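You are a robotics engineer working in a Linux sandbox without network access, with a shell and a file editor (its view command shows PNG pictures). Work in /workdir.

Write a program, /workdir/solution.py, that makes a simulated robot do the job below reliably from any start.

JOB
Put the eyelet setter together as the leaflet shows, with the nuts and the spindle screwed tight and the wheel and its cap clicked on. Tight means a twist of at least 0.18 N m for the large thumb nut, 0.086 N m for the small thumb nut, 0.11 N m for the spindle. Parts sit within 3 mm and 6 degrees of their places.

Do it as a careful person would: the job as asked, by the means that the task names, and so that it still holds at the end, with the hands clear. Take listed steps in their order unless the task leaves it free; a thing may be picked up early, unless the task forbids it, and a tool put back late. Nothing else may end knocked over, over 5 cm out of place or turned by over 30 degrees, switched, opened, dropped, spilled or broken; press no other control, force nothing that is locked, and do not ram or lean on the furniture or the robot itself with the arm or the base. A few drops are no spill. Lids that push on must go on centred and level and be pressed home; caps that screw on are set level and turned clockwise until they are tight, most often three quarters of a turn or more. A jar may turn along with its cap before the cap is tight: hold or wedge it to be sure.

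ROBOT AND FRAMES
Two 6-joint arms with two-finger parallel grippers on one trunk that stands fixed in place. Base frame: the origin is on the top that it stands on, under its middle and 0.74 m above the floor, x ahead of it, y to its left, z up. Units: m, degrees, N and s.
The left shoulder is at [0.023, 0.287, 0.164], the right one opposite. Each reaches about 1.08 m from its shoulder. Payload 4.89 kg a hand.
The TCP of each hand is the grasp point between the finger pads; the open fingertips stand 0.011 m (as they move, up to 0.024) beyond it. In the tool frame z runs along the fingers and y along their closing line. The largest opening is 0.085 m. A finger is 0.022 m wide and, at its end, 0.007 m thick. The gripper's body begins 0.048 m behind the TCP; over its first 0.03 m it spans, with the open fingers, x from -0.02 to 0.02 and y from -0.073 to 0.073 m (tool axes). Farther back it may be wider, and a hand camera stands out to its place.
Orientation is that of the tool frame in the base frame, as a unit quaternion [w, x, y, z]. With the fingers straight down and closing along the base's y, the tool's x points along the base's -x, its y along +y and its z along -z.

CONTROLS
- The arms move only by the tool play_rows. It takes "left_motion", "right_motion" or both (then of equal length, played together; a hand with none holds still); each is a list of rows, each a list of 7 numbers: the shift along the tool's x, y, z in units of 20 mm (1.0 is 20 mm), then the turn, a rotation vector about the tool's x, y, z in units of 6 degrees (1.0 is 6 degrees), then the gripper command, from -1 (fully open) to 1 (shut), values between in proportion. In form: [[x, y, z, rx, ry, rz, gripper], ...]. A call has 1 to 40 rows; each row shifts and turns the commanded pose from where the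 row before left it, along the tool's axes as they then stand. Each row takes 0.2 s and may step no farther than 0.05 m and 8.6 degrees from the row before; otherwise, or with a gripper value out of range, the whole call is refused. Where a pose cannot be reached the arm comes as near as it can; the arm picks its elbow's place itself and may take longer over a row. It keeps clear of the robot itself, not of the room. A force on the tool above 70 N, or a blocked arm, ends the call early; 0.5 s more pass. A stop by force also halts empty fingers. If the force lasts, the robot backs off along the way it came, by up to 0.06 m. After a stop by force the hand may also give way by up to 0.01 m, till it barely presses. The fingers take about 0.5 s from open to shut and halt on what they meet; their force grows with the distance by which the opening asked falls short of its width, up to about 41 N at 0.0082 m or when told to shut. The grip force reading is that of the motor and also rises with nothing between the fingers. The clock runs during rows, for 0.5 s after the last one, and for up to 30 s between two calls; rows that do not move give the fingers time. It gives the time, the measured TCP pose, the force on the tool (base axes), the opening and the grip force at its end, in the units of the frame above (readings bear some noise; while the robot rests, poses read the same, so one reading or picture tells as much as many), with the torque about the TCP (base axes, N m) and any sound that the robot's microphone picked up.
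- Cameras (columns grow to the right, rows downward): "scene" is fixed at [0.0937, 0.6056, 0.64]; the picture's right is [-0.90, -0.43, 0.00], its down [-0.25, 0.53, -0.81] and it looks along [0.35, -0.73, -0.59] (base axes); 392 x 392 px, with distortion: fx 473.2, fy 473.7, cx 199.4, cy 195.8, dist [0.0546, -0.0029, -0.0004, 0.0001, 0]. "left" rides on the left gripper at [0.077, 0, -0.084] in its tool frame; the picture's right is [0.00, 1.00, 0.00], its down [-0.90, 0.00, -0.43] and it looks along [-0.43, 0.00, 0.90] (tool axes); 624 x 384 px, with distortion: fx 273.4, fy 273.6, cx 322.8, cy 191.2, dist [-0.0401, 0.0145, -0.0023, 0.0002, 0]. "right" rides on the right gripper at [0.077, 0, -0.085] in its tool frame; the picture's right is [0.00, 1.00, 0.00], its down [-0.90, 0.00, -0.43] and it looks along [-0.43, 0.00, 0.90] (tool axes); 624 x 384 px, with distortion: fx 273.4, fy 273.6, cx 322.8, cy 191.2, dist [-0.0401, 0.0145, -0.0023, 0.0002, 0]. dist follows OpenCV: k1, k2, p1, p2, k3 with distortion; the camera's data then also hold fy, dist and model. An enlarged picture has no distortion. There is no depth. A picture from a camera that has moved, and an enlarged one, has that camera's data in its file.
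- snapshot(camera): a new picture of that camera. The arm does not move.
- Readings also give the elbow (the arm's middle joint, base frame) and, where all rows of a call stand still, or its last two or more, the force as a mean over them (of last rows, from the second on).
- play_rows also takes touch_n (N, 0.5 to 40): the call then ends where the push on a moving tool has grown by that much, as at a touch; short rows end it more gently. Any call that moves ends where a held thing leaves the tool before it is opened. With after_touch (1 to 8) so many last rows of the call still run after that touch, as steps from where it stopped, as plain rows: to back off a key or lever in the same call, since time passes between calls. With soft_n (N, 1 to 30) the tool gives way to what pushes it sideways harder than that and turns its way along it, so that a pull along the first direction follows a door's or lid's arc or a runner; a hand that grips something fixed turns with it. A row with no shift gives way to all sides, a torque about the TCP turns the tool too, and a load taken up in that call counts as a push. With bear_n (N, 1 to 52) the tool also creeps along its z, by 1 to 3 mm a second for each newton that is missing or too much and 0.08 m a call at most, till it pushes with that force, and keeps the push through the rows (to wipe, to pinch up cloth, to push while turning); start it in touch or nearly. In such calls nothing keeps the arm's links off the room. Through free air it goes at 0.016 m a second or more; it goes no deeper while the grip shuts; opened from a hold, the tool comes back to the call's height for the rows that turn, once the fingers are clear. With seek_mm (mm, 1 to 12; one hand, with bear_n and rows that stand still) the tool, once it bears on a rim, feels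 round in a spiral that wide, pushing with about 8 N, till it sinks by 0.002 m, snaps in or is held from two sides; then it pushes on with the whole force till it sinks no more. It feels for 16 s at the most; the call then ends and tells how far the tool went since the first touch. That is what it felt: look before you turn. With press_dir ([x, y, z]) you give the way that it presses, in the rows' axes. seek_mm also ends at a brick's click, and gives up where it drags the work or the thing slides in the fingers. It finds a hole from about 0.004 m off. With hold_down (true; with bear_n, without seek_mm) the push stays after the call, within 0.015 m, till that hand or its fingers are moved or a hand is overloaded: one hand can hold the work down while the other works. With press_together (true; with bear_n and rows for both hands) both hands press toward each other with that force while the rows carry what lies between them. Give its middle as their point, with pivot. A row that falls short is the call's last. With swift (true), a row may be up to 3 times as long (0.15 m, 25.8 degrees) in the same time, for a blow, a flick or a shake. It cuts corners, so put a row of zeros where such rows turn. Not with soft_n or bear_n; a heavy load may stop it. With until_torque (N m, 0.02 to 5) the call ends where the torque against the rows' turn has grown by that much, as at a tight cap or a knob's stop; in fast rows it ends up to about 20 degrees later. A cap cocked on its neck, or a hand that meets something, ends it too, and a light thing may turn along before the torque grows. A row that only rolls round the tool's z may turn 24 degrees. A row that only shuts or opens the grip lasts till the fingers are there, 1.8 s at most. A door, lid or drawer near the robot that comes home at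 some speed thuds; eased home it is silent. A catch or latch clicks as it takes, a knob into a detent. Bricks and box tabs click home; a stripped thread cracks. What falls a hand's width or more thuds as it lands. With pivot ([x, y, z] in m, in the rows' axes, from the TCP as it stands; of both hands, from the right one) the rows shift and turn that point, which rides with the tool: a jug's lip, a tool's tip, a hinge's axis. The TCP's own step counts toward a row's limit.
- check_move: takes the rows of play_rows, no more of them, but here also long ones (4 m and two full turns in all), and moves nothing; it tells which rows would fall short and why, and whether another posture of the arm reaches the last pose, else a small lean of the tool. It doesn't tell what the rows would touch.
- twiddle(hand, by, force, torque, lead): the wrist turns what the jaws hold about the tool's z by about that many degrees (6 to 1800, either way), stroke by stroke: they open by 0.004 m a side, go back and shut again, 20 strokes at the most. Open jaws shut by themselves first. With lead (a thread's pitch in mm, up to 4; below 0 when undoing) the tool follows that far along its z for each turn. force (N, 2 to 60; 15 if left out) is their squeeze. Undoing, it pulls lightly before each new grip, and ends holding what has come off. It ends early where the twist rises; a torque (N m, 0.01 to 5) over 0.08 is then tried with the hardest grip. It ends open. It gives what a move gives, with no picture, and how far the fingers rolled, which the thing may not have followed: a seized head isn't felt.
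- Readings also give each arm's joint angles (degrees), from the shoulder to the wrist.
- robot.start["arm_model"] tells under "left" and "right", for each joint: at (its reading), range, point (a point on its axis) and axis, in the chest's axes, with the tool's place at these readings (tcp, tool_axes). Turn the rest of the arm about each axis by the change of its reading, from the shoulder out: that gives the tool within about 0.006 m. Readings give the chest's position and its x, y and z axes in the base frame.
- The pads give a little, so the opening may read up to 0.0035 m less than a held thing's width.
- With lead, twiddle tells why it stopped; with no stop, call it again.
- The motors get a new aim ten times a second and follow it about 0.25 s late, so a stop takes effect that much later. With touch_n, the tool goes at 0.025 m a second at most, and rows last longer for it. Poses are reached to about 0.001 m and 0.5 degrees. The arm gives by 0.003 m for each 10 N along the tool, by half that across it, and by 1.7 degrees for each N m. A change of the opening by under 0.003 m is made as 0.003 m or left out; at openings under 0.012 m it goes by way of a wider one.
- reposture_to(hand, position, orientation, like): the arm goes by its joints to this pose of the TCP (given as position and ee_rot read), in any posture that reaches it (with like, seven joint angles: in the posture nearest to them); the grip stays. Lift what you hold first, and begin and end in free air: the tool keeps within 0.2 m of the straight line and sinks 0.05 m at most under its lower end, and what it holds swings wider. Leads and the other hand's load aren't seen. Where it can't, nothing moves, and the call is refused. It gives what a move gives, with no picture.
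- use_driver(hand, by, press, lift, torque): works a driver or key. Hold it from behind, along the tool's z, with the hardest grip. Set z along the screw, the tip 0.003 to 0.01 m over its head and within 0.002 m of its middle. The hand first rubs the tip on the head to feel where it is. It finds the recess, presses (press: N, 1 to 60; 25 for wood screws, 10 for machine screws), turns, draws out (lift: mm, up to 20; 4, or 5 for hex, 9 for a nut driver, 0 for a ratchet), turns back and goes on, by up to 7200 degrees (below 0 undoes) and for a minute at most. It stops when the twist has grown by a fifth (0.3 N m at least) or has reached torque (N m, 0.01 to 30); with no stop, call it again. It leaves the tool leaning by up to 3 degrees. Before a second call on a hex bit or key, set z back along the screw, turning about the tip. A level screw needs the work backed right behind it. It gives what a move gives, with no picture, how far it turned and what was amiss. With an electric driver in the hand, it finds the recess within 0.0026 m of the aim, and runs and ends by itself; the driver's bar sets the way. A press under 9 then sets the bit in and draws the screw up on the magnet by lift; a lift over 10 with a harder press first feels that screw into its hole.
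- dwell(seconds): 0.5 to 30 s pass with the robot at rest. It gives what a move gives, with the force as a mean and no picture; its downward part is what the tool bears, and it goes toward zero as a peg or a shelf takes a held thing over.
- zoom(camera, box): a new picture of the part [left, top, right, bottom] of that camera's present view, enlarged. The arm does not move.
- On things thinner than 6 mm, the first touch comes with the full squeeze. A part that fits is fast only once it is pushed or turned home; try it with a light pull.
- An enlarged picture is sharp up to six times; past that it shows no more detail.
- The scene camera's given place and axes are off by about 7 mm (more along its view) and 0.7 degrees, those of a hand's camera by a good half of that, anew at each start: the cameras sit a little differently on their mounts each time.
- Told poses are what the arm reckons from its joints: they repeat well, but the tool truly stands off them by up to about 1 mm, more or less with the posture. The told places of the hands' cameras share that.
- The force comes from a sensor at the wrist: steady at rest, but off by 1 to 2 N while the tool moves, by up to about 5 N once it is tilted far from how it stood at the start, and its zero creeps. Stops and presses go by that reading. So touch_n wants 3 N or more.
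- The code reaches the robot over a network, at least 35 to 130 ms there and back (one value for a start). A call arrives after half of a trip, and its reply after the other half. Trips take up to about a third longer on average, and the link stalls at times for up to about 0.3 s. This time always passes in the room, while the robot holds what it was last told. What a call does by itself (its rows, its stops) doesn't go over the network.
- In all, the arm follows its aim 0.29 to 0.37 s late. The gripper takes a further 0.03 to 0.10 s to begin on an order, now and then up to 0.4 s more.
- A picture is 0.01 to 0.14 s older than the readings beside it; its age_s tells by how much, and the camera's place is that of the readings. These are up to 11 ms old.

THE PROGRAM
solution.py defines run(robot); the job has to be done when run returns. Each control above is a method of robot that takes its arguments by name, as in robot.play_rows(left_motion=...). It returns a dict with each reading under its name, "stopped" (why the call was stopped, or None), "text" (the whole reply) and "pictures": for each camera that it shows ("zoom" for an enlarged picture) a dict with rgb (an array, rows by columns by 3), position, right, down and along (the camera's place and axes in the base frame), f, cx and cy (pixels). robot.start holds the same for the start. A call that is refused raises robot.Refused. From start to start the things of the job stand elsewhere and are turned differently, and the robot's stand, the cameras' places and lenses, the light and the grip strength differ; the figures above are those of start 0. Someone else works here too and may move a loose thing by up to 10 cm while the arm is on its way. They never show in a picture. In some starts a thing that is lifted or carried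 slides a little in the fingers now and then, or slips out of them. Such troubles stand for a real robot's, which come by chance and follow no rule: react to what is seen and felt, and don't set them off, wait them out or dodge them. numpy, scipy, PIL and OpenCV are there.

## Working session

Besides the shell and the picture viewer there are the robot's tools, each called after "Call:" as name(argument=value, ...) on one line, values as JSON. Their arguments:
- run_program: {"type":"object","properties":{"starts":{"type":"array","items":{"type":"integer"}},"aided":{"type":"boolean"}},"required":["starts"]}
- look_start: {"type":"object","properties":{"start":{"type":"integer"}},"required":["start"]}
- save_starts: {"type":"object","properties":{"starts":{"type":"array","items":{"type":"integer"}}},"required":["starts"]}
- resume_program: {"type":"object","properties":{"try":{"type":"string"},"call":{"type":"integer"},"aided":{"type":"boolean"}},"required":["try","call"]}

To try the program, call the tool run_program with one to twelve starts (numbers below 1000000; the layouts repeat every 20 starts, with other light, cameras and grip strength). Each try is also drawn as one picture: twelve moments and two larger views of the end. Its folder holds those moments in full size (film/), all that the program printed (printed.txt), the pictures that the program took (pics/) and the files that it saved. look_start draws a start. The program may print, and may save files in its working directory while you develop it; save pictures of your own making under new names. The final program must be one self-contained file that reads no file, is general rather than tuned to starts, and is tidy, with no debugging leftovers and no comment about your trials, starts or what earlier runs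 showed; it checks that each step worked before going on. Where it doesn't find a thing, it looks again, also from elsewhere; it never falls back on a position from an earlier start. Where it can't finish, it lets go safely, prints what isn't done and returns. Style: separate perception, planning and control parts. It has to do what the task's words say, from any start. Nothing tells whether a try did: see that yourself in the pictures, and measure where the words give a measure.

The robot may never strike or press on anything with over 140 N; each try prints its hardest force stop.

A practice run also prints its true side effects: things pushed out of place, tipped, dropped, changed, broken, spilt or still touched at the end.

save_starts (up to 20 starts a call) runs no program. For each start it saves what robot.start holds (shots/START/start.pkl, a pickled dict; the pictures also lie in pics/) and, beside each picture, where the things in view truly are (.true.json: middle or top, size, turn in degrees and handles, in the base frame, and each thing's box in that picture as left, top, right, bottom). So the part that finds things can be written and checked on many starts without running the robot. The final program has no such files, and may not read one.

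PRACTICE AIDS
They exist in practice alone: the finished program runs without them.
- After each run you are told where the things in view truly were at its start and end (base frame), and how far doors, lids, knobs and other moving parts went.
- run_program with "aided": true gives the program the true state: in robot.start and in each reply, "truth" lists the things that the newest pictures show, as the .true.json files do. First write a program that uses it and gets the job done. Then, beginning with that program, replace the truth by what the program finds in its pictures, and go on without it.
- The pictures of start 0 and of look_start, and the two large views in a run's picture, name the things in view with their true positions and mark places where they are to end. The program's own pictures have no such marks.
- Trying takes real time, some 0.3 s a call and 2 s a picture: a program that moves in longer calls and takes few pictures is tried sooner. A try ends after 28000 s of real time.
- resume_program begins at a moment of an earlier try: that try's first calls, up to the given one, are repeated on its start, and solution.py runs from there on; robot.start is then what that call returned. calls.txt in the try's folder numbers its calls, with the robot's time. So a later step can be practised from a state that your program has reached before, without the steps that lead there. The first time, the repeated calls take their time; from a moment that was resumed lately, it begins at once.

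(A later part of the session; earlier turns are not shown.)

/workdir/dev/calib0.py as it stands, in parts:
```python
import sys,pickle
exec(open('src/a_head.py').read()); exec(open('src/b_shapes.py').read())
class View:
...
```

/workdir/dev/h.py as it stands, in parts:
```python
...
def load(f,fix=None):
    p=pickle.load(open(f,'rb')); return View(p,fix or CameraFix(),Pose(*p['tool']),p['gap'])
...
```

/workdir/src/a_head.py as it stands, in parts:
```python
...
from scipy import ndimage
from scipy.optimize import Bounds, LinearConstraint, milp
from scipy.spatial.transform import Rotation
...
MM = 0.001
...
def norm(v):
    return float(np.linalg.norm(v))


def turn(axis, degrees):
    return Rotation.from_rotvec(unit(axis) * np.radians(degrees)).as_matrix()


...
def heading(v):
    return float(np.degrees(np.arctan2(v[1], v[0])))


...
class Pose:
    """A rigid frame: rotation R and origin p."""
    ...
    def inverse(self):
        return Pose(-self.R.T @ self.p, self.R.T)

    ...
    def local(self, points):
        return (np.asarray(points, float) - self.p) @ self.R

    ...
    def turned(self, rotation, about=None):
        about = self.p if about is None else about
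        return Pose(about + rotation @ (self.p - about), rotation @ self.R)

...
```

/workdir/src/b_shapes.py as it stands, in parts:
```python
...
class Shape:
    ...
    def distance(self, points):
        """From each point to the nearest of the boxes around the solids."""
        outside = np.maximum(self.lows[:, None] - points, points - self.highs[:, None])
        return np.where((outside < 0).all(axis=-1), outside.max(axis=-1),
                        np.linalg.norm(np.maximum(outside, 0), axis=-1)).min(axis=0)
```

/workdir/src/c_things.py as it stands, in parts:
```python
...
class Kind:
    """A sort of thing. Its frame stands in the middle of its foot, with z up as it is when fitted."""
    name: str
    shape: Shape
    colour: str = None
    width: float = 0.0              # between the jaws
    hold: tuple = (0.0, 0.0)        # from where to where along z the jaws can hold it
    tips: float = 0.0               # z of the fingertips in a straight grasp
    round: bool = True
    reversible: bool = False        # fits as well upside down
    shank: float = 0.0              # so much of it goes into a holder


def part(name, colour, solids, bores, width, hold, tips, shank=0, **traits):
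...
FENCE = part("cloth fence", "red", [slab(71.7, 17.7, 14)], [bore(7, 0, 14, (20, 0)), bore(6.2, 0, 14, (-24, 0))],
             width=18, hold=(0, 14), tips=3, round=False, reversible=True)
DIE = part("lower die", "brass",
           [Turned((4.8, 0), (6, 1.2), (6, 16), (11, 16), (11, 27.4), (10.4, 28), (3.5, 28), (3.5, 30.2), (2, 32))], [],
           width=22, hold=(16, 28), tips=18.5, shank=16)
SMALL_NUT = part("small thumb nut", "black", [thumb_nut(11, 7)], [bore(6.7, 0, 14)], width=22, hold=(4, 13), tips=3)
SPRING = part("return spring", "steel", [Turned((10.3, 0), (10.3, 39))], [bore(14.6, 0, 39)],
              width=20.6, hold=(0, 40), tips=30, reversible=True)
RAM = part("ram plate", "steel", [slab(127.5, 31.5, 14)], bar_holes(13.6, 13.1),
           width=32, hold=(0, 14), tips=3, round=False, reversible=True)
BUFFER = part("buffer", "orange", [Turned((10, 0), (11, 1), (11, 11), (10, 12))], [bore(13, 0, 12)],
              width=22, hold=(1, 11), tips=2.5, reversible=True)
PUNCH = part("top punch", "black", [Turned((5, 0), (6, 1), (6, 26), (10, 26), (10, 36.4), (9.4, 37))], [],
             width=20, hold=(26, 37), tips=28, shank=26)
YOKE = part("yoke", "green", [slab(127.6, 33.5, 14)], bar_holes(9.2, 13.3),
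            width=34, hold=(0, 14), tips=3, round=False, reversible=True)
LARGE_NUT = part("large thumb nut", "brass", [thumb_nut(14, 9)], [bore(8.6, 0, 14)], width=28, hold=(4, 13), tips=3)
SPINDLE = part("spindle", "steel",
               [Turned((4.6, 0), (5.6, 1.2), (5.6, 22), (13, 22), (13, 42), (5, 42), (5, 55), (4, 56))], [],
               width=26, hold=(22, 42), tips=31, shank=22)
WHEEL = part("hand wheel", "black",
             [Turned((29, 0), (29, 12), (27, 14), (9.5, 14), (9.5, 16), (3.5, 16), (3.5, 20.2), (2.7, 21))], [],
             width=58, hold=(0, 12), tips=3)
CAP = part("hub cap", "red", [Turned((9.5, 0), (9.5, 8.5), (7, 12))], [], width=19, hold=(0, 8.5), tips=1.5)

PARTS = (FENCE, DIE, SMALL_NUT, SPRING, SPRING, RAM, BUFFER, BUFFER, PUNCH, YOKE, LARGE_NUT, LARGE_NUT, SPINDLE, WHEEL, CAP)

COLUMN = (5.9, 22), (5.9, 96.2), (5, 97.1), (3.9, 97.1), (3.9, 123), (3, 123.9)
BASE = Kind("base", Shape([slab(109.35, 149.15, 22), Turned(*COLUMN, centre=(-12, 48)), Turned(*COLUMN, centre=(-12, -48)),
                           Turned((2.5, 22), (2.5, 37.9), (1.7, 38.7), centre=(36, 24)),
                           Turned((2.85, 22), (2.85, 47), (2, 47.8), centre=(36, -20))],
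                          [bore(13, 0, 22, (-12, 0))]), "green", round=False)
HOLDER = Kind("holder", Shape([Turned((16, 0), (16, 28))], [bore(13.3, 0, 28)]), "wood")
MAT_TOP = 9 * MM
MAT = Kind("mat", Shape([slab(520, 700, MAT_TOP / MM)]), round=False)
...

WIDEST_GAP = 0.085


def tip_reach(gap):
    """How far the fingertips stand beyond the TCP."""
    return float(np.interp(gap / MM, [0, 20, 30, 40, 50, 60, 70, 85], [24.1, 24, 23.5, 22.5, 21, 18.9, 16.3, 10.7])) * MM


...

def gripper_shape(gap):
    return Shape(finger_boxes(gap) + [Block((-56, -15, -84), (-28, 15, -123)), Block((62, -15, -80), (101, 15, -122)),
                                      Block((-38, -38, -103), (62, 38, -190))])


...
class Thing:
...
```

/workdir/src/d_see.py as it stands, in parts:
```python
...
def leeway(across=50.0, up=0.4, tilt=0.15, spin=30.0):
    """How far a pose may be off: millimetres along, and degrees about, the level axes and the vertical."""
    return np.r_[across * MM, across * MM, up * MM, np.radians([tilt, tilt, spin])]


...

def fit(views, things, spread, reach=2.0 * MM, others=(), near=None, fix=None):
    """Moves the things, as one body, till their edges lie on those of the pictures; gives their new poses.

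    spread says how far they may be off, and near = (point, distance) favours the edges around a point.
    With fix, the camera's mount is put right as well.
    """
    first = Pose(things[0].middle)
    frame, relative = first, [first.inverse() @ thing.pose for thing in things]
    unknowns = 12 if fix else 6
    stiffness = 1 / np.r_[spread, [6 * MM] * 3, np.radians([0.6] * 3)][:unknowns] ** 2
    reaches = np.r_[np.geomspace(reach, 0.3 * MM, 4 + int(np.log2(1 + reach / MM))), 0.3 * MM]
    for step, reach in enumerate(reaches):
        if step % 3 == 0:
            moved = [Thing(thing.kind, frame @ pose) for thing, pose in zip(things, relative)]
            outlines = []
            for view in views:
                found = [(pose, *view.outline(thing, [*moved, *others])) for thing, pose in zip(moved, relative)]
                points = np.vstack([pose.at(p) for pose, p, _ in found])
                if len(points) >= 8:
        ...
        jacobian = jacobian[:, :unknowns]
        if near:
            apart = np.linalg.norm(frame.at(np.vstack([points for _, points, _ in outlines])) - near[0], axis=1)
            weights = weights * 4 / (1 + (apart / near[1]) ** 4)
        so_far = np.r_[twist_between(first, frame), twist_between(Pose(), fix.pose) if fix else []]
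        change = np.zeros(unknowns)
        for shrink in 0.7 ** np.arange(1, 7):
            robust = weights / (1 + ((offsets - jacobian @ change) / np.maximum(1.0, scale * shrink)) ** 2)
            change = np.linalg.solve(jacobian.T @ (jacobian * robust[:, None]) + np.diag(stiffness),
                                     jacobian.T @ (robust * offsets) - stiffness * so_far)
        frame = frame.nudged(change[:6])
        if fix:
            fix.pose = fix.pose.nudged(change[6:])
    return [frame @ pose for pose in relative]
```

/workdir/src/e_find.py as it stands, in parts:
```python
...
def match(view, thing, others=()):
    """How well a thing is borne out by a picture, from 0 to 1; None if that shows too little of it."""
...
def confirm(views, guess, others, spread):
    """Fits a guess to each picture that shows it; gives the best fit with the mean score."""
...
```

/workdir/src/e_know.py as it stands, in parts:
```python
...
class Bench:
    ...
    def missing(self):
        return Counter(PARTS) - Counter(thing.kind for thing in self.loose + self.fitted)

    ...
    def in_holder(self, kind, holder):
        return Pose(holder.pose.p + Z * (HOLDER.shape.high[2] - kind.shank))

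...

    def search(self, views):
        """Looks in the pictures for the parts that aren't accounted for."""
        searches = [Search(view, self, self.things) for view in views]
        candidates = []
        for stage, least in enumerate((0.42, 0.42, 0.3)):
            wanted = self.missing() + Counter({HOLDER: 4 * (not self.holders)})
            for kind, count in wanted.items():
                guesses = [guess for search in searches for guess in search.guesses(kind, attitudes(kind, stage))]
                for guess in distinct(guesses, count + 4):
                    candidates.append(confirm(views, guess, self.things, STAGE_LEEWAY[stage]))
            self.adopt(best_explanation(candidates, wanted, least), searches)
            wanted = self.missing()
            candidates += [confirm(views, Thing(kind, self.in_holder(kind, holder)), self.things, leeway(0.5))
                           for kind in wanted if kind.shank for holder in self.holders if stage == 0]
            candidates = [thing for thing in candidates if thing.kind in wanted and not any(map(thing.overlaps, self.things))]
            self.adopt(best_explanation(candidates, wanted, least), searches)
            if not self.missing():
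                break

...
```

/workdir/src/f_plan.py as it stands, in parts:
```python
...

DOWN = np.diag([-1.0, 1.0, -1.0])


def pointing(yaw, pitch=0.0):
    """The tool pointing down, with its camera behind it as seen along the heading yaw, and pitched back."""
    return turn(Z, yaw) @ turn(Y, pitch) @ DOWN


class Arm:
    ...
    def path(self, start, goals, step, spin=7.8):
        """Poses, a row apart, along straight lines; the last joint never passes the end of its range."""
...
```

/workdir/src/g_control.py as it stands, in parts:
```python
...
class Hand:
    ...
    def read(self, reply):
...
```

```bash
cd /workdir && python3 - <<'E'
s=open('src/d_see.py').read()
s=s.replace('''def fit(views, things, spread, reach=2.0 * MM, others=(), near=None, fix=None):''','''def fit(views, things, spread, reach=2.0 * MM, others=(), near=None, fix=None, axes=np.eye(3)):''')
s=s.replace('''    spread says how far they may be off, and near = (point, distance) favours the edges around a point.
    With fix, the camera's mount is put right as well.''','''    spread says how far they may be off along and about the axes, and near = (point, distance) favours the edges
    around a point. With fix, the camera's mount is put right as well.''')
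s=s.replace('''    stiffness = 1 / np.r_[spread, [6 * MM] * 3, np.radians([0.6] * 3)][:unknowns] ** 2
''','''    weighed = block_diag(axes, axes, np.eye(6)) / np.r_[spread, [6 * MM] * 3, np.radians([0.6] * 3)]
    stiffness = (weighed @ weighed.T)[:unknowns, :unknowns]
''').replace("+ np.diag(stiffness),","+ stiffness,").replace("- stiffness * so_far)","- stiffness @ so_far)")
open('src/d_see.py','w').write(s)
s=open('src/a_head.py').read()
s=s.replace("from scipy.optimize","from scipy.linalg import block_diag\nfrom scipy.optimize")
open('src/a_head.py','w').write(s)
s=open('src/c_things.py').read()
s=s.replace('''def gripper_shape(gap):''','''@lru_cache(maxsize=64)
def gripper_shape(gap):''')
s=s.replace('''WIDEST_GAP = 0.085
''','''
@dataclass(frozen=True)
class Step:
    """One part of the leaflet. Places are in millimetres in the base's frame."""
    kind: Kind
    host: Kind                      # what it goes on or into
    place: tuple                    # of its foot when it is fitted
    entry: float                    # height of its foot where it first meets the host
    catch: float = 0.0              # height of its foot where its thread or its snap begins
    pitch: float = 0.0
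    twist: float = 0.0              # N m that count as tight
    short: float = 0.0              # it has to be let go so far above its place

    @property
    def seat(self):
        return Pose(np.array(self.place) * MM, turn(Z, 0 if self.kind.round else -90))


STEPS = (
    Step(FENCE, BASE, (36, 0, 22), entry=48),
    Step(DIE, BASE, (-12, 0, 6), entry=22),
    Step(SMALL_NUT, BASE, (36, -20, 36), entry=48, catch=42, pitch=1.0, twist=0.086),
    Step(SPRING, BASE, (-12, 48, 22), entry=124, short=4),
    Step(SPRING, BASE, (-12, -48, 22), entry=124, short=4),
    Step(RAM, BASE, (-12, 0, 62), entry=124),
    Step(BUFFER, BASE, (-12, 48, 76), entry=124),
    Step(BUFFER, BASE, (-12, -48, 76), entry=124),
    Step(PUNCH, RAM, (-12, 0, 50), entry=76),
    Step(YOKE, BASE, (-12, 0, 97), entry=124),
    Step(LARGE_NUT, BASE, (-12, 48, 111), entry=124, catch=118, pitch=1.25, twist=0.18),
    Step(LARGE_NUT, BASE, (-12, -48, 111), entry=124, catch=118, pitch=1.25, twist=0.18),
    Step(SPINDLE, YOKE, (-12, 0, 89), entry=111, catch=105, pitch=1.75, twist=0.11),
    Step(WHEEL, SPINDLE, (-12, 0, 131), entry=145, catch=136),
    Step(CAP, WHEEL, (-12, 0, 147), entry=152, catch=150),
)

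WIDEST_GAP = 0.085
''')
s=s.replace('''PARTS = (FENCE, DIE, SMALL_NUT, SPRING, SPRING, RAM, BUFFER, BUFFER, PUNCH, YOKE, LARGE_NUT, LARGE_NUT, SPINDLE, WHEEL, CAP)

''','')
s=s.replace('''    shank: float = 0.0              # so much of it goes into a holder
''','''    shank: float = 0.0              # so much of it goes into a holder
    soft: bool = False
''').replace("width=22, hold=(1, 11), tips=2.5, reversible=True)","width=22, hold=(1, 11), tips=2.5, reversible=True, soft=True)").replace("hold=(0, 8.5), tips=1.5)","hold=(0, 8.5), tips=1.5, soft=True)")
open('src/c_things.py','w').write(s)
s=open('src/e_know.py').read()
s=s.replace("Counter(PARTS)","Counter(step.kind for step in STEPS)")
s=s.replace('''    def search(self, views):''','''    def search(self, views, sure=0.42):''').replace("enumerate((0.42, 0.42, 0.3))","enumerate((sure, sure, 0.3))")
s+='''
    def move_setter(self, pose):
        """Puts the base there, and with it all that is fitted."""
        change = pose @ self.base.pose.inverse()
        for thing in self.setter:
            thing.pose = change @ thing.pose

    def locate_setter(self, view, point, others=()):
        """Finds the base anew in a picture, most exactly around a point; True if the picture bears it out."""
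        others = [*self.loose, *self.holders, *others]
        for reach, near in ((5 * MM, None), (1 * MM, (point, 0.07))):
            self.move_setter(fit([view], self.setter, leeway(10, 0.01, 0.01, 5), reach, others, near)[0])
        self.base.score = match(view, self.base, [*self.fitted, *others]) or 0.0
        return self.base.score > 0.35

    def seat(self, step):
        """Where the step's part belongs."""
        seat = self.base.pose @ step.seat
        if step.host is not BASE:
            host = self.host(step)
            seat.p[:2] = host.pose.at(Z * host.kind.shape.high[2])[:2]
        return seat

    def host(self, step):
        return next(thing for thing in self.setter if thing.kind is step.host)


def turned_over(thing):
    """The poses in which a thing looks much the same."""
    kind, pose = thing.kind, thing.pose
    if kind is FENCE:
        return [pose.turned(turn(pose.axis, 180), thing.middle)]
    return [] if kind.reversible else [pose.turned(turn(pose.R[:, 0], 180), thing.middle)]


def look_closely(view, thing, others):
    """A resting thing's exact pose and score, from a picture taken close by."""
    fits = [confirm([view], Thing(thing.kind, pose), others, leeway(8, 0.05, 0.05, 10))
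            for pose in (thing.pose, *turned_over(thing))]
    fits = [confirm([view], found, others, leeway(2, 0.05, 0.05, 3)) for found in fits]
    return max(fits, key=lambda found: found.score)


def look_in_hand(view, kind, held):
    """The pose, in the tool frame, of a thing that was held so and may have slid; and its score."""
    tool = view.tool
    thing = Thing(kind, tool @ held)
    firm, slid = np.array([[2, 0.5, 0.2, 0.1, 0.3, 0.1], [6, 0.5, 6, 0.3, 15, 0.3]]) * np.repeat([MM, np.radians(1)], 3)
    fits = [Thing(kind, fit([view], [thing], spread, reach, axes=tool.R)[0])
            for spread, reach in ((firm, 1.5 * MM), (slid, 1.5 * MM), (slid, 6 * MM))]
    for found in fits:
        found.score = match(view, found) or 0.0
    best = max(fits[1:], key=lambda found: found.score)
    if best.score < fits[0].score + 0.05 and norm(fits[0].middle - thing.middle) < 1.0 * MM:
        best = fits[0]
    return tool.inverse() @ best.pose, best.score
'''
open('src/e_know.py','w').write(s)
E
cat >> src/f_plan.py <<'E'


class Room:
    """What a hand has to keep clear of."""

    def __init__(self, bench, arm, but=()):
        self.bench, self.arm = bench, arm
        self.points = np.vstack([thing.skin for thing in bench.things if thing not in but])

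    def headroom(self, points):
        """How far points are above the mat or the table. Beside and behind the mat, unknown things may stand."""
        beyond = np.abs(self.bench.mat.pose.local(points)[:, :2]) - MAT.shape.high[:2]
        ground = np.where((beyond < 2 * MM).all(axis=1), MAT_TOP, 0.0)
        ground[beyond[:, 1] > 0.055] = 0.08
        ground[(beyond[:, 0] > 0) & (points[:, 0] > self.bench.mat.pose.p[0])] = 1.0
        return points[:, 2] - ground

    def clearance(self, tool, gap, load=None):
        """The least distance from the hand, and from what it holds, to anything else; below 0 if it can't be there."""
        shape = gripper_shape(round(gap, 3))
        heights = self.headroom(tool.at(shape.vertices)) - np.where(shape.vertices[:, 2] > -0.03, 0.5 * MM, 0.012)
        wrist = self.arm.wrist(tool)
        if heights.min() < 0 or self.headroom(wrist).min() < 0.07 or abs(self.arm.roll(tool)) > MOST_ROLL:
            return -1.0
        near = self.points[np.linalg.norm(self.points - tool.at([0.01, 0, -0.06]), axis=1) < 0.17]
        distances = [0.04, np.linalg.norm(self.points[:, None] - wrist, axis=2).min() - 0.065]
        if len(near):
            distances.append(shape.distance(tool.local(near)).min())
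            if load:
                distances.append(load.kind.shape.distance((tool @ load.pose).local(near)).min())
        return float(min(distances))

    def route(self, start, goal, gap, load=None):
        """The corners of the lowest clear way: straight up, across, straight down."""
        def at(pose, height, axes=None):
            return Pose([*pose.p[:2], height], pose.R if axes is None else axes)

        lowest = max(start.p[2], goal.p[2]) if norm((goal.p - start.p)[:2]) > 0.005 else min(start.p[2], goal.p[2])
        ways = []
        for height in [lowest, *np.arange(lowest + 0.03, 0.33, 0.03)]:
            up, over = at(start, height), at(goal, height)
            for turning in ([], [at(goal, height, start.R)], [at(start, height, goal.R)]):
                poses = self.arm.path(up, [*turning, over], 0.025)
                least = min(self.clearance(self.within_roll(pose), gap, load) for pose in poses)
                ways.append((least, [up, *turning, over, goal]))
                if least > 0.018:
                    return ways[-1][1]
        return max(ways, key=lambda way: way[0])[1]

    def within_roll(self, tool):
        roll = self.arm.roll(tool)
        return tool.turned(turn(-tool.axis, np.clip(roll, 1 - MOST_ROLL, MOST_ROLL - 1) - roll))

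    def ranked(self, options, enough=0.012, least=2.0 * MM):
        """Of (choice, tool pose, gap, cost) the choices that are clear, the roomiest and cheapest first."""
        scored = []
        for choice, tool, gap, cost in options:
            clearance = self.clearance(tool, gap)
            if clearance > least:
                scored.append((min(clearance, enough) / MM - cost - abs(self.arm.roll(tool)) / 120, choice))
        return [choice for _, choice in sorted(scored, key=lambda pair: -pair[0])]


@dataclass
class Grasp:
    """Where the tool is in the frame of a thing."""
    tool: Pose
    width: float

    def opening(self, play=0.011):
        return min(self.width + play, WIDEST_GAP)


def straight_grasp(kind, spin=0.0, along=0.0):
    return Grasp(Pose([along, 0, kind.tips + tip_reach(kind.width)], pointing(spin)), kind.width)


def right_way_up(thing):
    """The same thing, with its frame turned over if it fits as well that way and stands nearer upright then."""
    if thing.kind.reversible and thing.pose.tilt > 90:
        return Thing(thing.kind, thing.pose.turned(turn(thing.pose.R[:, 0], 180), thing.middle), thing.score)
    return thing


def straight_grasps(room, thing):
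    """The clear grasps along a thing's own axis, the best first."""
    kind = thing.kind
    if kind.round:
        grasps = [straight_grasp(kind, spin) for spin in range(0, 360, 15)]
    else:
        grasps = [straight_grasp(kind, spin, along * MM) for spin in (0, 180) for along in (0, 8, -8, 15, -15)]
    return room.ranked((grasp, thing.pose @ grasp.tool, grasp.opening(), abs(grasp.tool.p[0]) / (4 * MM)) for grasp in grasps)


def slanted_grasp(thing, goal, goal_floor, floor, lean, flipped):
    """A grasp that is tilted by lean toward the thing's top, with the pads clear of the floor there and at the goal.

    The jaws close along the level line about which the thing is to be turned. None if the pads would miss it.
    """
    kind, pose = thing.kind, thing.pose
    toward = heading(pose.axis) if pose.tilt < 175 else pose.yaw
    axes = pose.R.T @ pointing(toward + 180 * flipped, -lean if flipped else lean)
    width = kind.width if kind.round or abs(axes[1, 1]) > 0.7 else kind.shape.high[0] * 2
    tip = Z * np.mean(kind.hold) + axes[:, 2] * 9 * MM
    for frame, level in ((pose, floor), (goal, goal_floor)):
        lack = level + 1.5 * MM - frame.at(tip + np.outer([1, -1], axes[:, 0]) * 11 * MM)[:, 2].min()
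        tip = tip + max(lack, 0) * frame.R[2]
    flank = Pose(tip, axes).local(np.outer(np.arange(*kind.hold, 0.5 * MM), Z))
    covered = ((np.abs(flank[:, 0]) < 11 * MM) & (flank[:, 2] < 0)).sum() * 0.5 * MM
    if width > WIDEST_GAP - 0.008 or covered < 4 * MM:
        return None
    return Grasp(Pose(tip - axes[:, 2] * tip_reach(width), axes), width)


def resting(kind, rotation, spot, floor):
    """The pose of a thing that is turned so and rests on the floor with its middle over the spot."""
    shape = kind.shape
    middle = np.r_[spot[:2], floor - ((shape.vertices - shape.middle) @ rotation[2]).min()]
    return Pose(middle - rotation @ shape.middle, rotation)


def free_spots(room, thing):
    """Roomy places on the mat, the nearest to the thing first."""
    spots = [room.bench.mat.pose.at([x, y, MAT_TOP]) for x in np.arange(-0.21, 0.02, 0.03) for y in np.arange(-0.28, 0.29, 0.04)]
    roominess = [min(np.linalg.norm((room.points - spot)[:, :2], axis=1).min() - thing.kind.shape.radius, 0.07) for spot in spots]
    order = np.argsort([norm(spot - thing.middle) - 8 * space for spot, space in zip(spots, roominess)])
    return [spots[i] for i in order[:4] if roominess[i] > 0.015]


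def rightings(room, thing):
    """Ways to set a thing upright, or on its side if it is upside down: (grasp, goal poses, holder or None)."""
    bench, kind, pose = room.bench, thing.kind, thing.pose
    swing = pose.tilt if pose.tilt < 110 else pose.tilt - 90
    hinge = turn(Z, heading(pose.axis) if pose.tilt < 175 else pose.yaw) @ Y
    rotation = turn(hinge, -swing) @ pose.R
    if kind.shank and pose.tilt < 110:
        empty = [holder for holder in bench.holders
                 if all(norm((other.middle - holder.middle)[:2]) > 0.015 for other in bench.loose if other is not thing)]
        places = [(Pose(bench.in_holder(kind, holder).p, rotation), holder.pose.p[2] + HOLDER.shape.high[2], holder)
                  for holder in sorted(empty, key=lambda holder: norm(holder.middle - thing.middle))]
    else:
        places = [(resting(kind, rotation, spot, MAT_TOP), MAT_TOP, None) for spot in free_spots(room, thing)]
    for flipped in (False, True):
        for share in (0.35, 0.45, 0.25):
            for goal, level, holder in places:
                grasp = slanted_grasp(thing, goal, level, bench.floor(thing.middle), share * swing, flipped)
                if grasp and room.clearance(pose @ grasp.tool, grasp.opening()) > 3 * MM:
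                    yield grasp, spun(room, goal, grasp, holder), holder


def spun(room, goal, grasp, holder=None):
    """The goal, turned about the vertical in the ways that leave the hand room, the best first."""
    room = Room(room.bench, room.arm, [holder, *room.but]) if holder else room
    goals = [goal.turned(turn(Z, yaw)) for yaw in range(0, 360, 20)]
    return room.ranked(((goal, goal @ grasp.tool, grasp.opening(), 0) for goal in goals), enough=0.02, least=5 * MM)


def shiftings(room, thing):
    """Ways to move a thing, as it lies, to where it can be grasped better: (grasp, goal poses, None)."""
    pose, floor = thing.pose, room.bench.floor(thing.middle)
    if pose.tilt < 15:
        return
    for spot in free_spots(room, thing):
        goal = resting(thing.kind, pose.R, spot, MAT_TOP)
        for lean in (0, 15, -15):
            for flipped in (False, True):
                grasp = slanted_grasp(thing, goal, MAT_TOP, floor, lean, flipped)
                if grasp and room.clearance(pose @ grasp.tool, grasp.opening()) > 2 * MM:
                    goals = [goal for goal in spun(room, goal, grasp)
                             if next(rightings(room, Thing(thing.kind, goal)), None)]
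                    yield grasp, sorted(goals, key=lambda goal: -goal.axis @ (room.arm.foot - goal.p)), None


def stroke_range(room, tool, gap):
    """The widest clear sweep of the tool about its own axis: the pose at its start, and how far it goes clockwise."""
    middle = tool.turned(turn(Z, -room.arm.roll(tool)))
    rolls = np.arange(-MOST_ROLL + 4, MOST_ROLL - 3, 6)
    clear = [room.clearance(middle.turned(turn(Z, roll)), gap) > 1.5 * MM for roll in rolls]
    runs = [rolls[run] for run, in ndimage.find_objects(ndimage.label(clear)[0])]
    widest = max(runs, key=len, default=[0])
    return middle.turned(turn(Z, widest[-1])), float(widest[-1] - widest[0])
E
python3 - <<'E'
s=open('/workdir/src/f_plan.py').read()
s=s.replace("DOWN = np.diag([-1.0, 1.0, -1.0])\n","DOWN = np.diag([-1.0, 1.0, -1.0])\nMOST_ROLL = 170\n")
s=s.replace("self.bench, self.arm = bench, arm\n","self.bench, self.arm, self.but = bench, arm, but\n")
open('/workdir/src/f_plan.py','w').write(s)
E
grep -n "leaves\|left the\|stopped" runs/009_start0/printed.txt | head -5 | cut -c1-300; tail -c 1500 runs/009_start0/printed.txt
```

```text
1:start keys ['stopped', 'text', 'time_s', '4.71 times; it has an f, cx and cy of its own', 'pictures', 'arm_model']
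3:snut left [ 36.3 -20.   86.5] F [-0.2 -0.6  0.3] T [-0.07  0.01 -0.01] gap 0.022 41.1 t 82.5 stopped in row 6 (left hand): the force on the tool changed by as much as was asked; the commanded pose now lies on the row's line, as far along as the tool got {}
44:stopped: the twist at the wrist rose to the torque asked for
T [-0.05 -0.05 -0.02] gap 0.0323 0.1 t 113.2 None {'fingers rolled': 90.0, 'strokes': 2}
-14.931749033883648 [47.0, 32.8, 0.0, 87.3, 119.6, 89.7, 32.0]  0.12, -0.01]
right_finger_gap: 0.0256
right_grip_force: 0.1
right_joint angles: [-38.9, -18.8, 0.0, 108.0, 89.3, 90.2, -38.9]
right_elbow: [-0.0421, -0.3289, 0.566]
chest position: [0.0, -0.0002, 0.1639]
chest axes: [[1.0, 0.0, 0.0], [0.0, 1.0, 0.0], [0.0, 0.0, 1.0]]
fingers rolled: 90.0
strokes: 2
tw left [ 32.1 -22.6  81.3] F [ 0.   0.2 -0.2] T [-0.04 -0.01 -0.02] gap 0.0321 0.1 t 165.7 None {'fingers rolled': 360.0, 'strokes': 7}
-23.901875286491986 [47.4, 32.8, 0.0, 87.5, 119.7, 89.7, 23.5] 0.07, -0.02]
right_finger_gap: 0.0256
right_grip_force: 0.0
right_joint angles: [-38.9, -18.8, 0.0, 108.0, 89.3, 90.2, -38.9]
right_elbow: [-0.0421, -0.3289, 0.566]
chest position: [0.0, -0.0002, 0.1639]
chest axes: [[1.0, 0.0, 0.0], [0.0, 1.0, 0.0], [0.0, 0.0, 1.0]]
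fingers rolled: 360.0
strokes: 7
tw left [ 30.4 -24.5  81.1] F [-0.2  0.5 -0.2] T [-0.08 -0.03 -0.01] gap 0.0321 0.1 t 178.3 the twist at the wrist rose to the torque asked for {'fingers rolled': 18.0, 'strokes': 2}
-49.45020571177912 [47.3, 33.1, 0.0, 86.7, 118.5, 89.0, -2.0] right_joint angles: [-38.9, -18.8, 0.0, 108.0, 89.3, 90.2, -38.9]
right_elbow: [-0.0421, -0.3289, 0.566]
chest position: [0.0, -0.0002, 0.1639]
chest axes: [[1.0, 0.0, 0.0], [0.0, 1.0, 0.0], [0.0, 0.0, 1.0]]
fingers rolled: 18.0
strokes: 2
stopped: the twist at the wrist rose to the torque asked for
```

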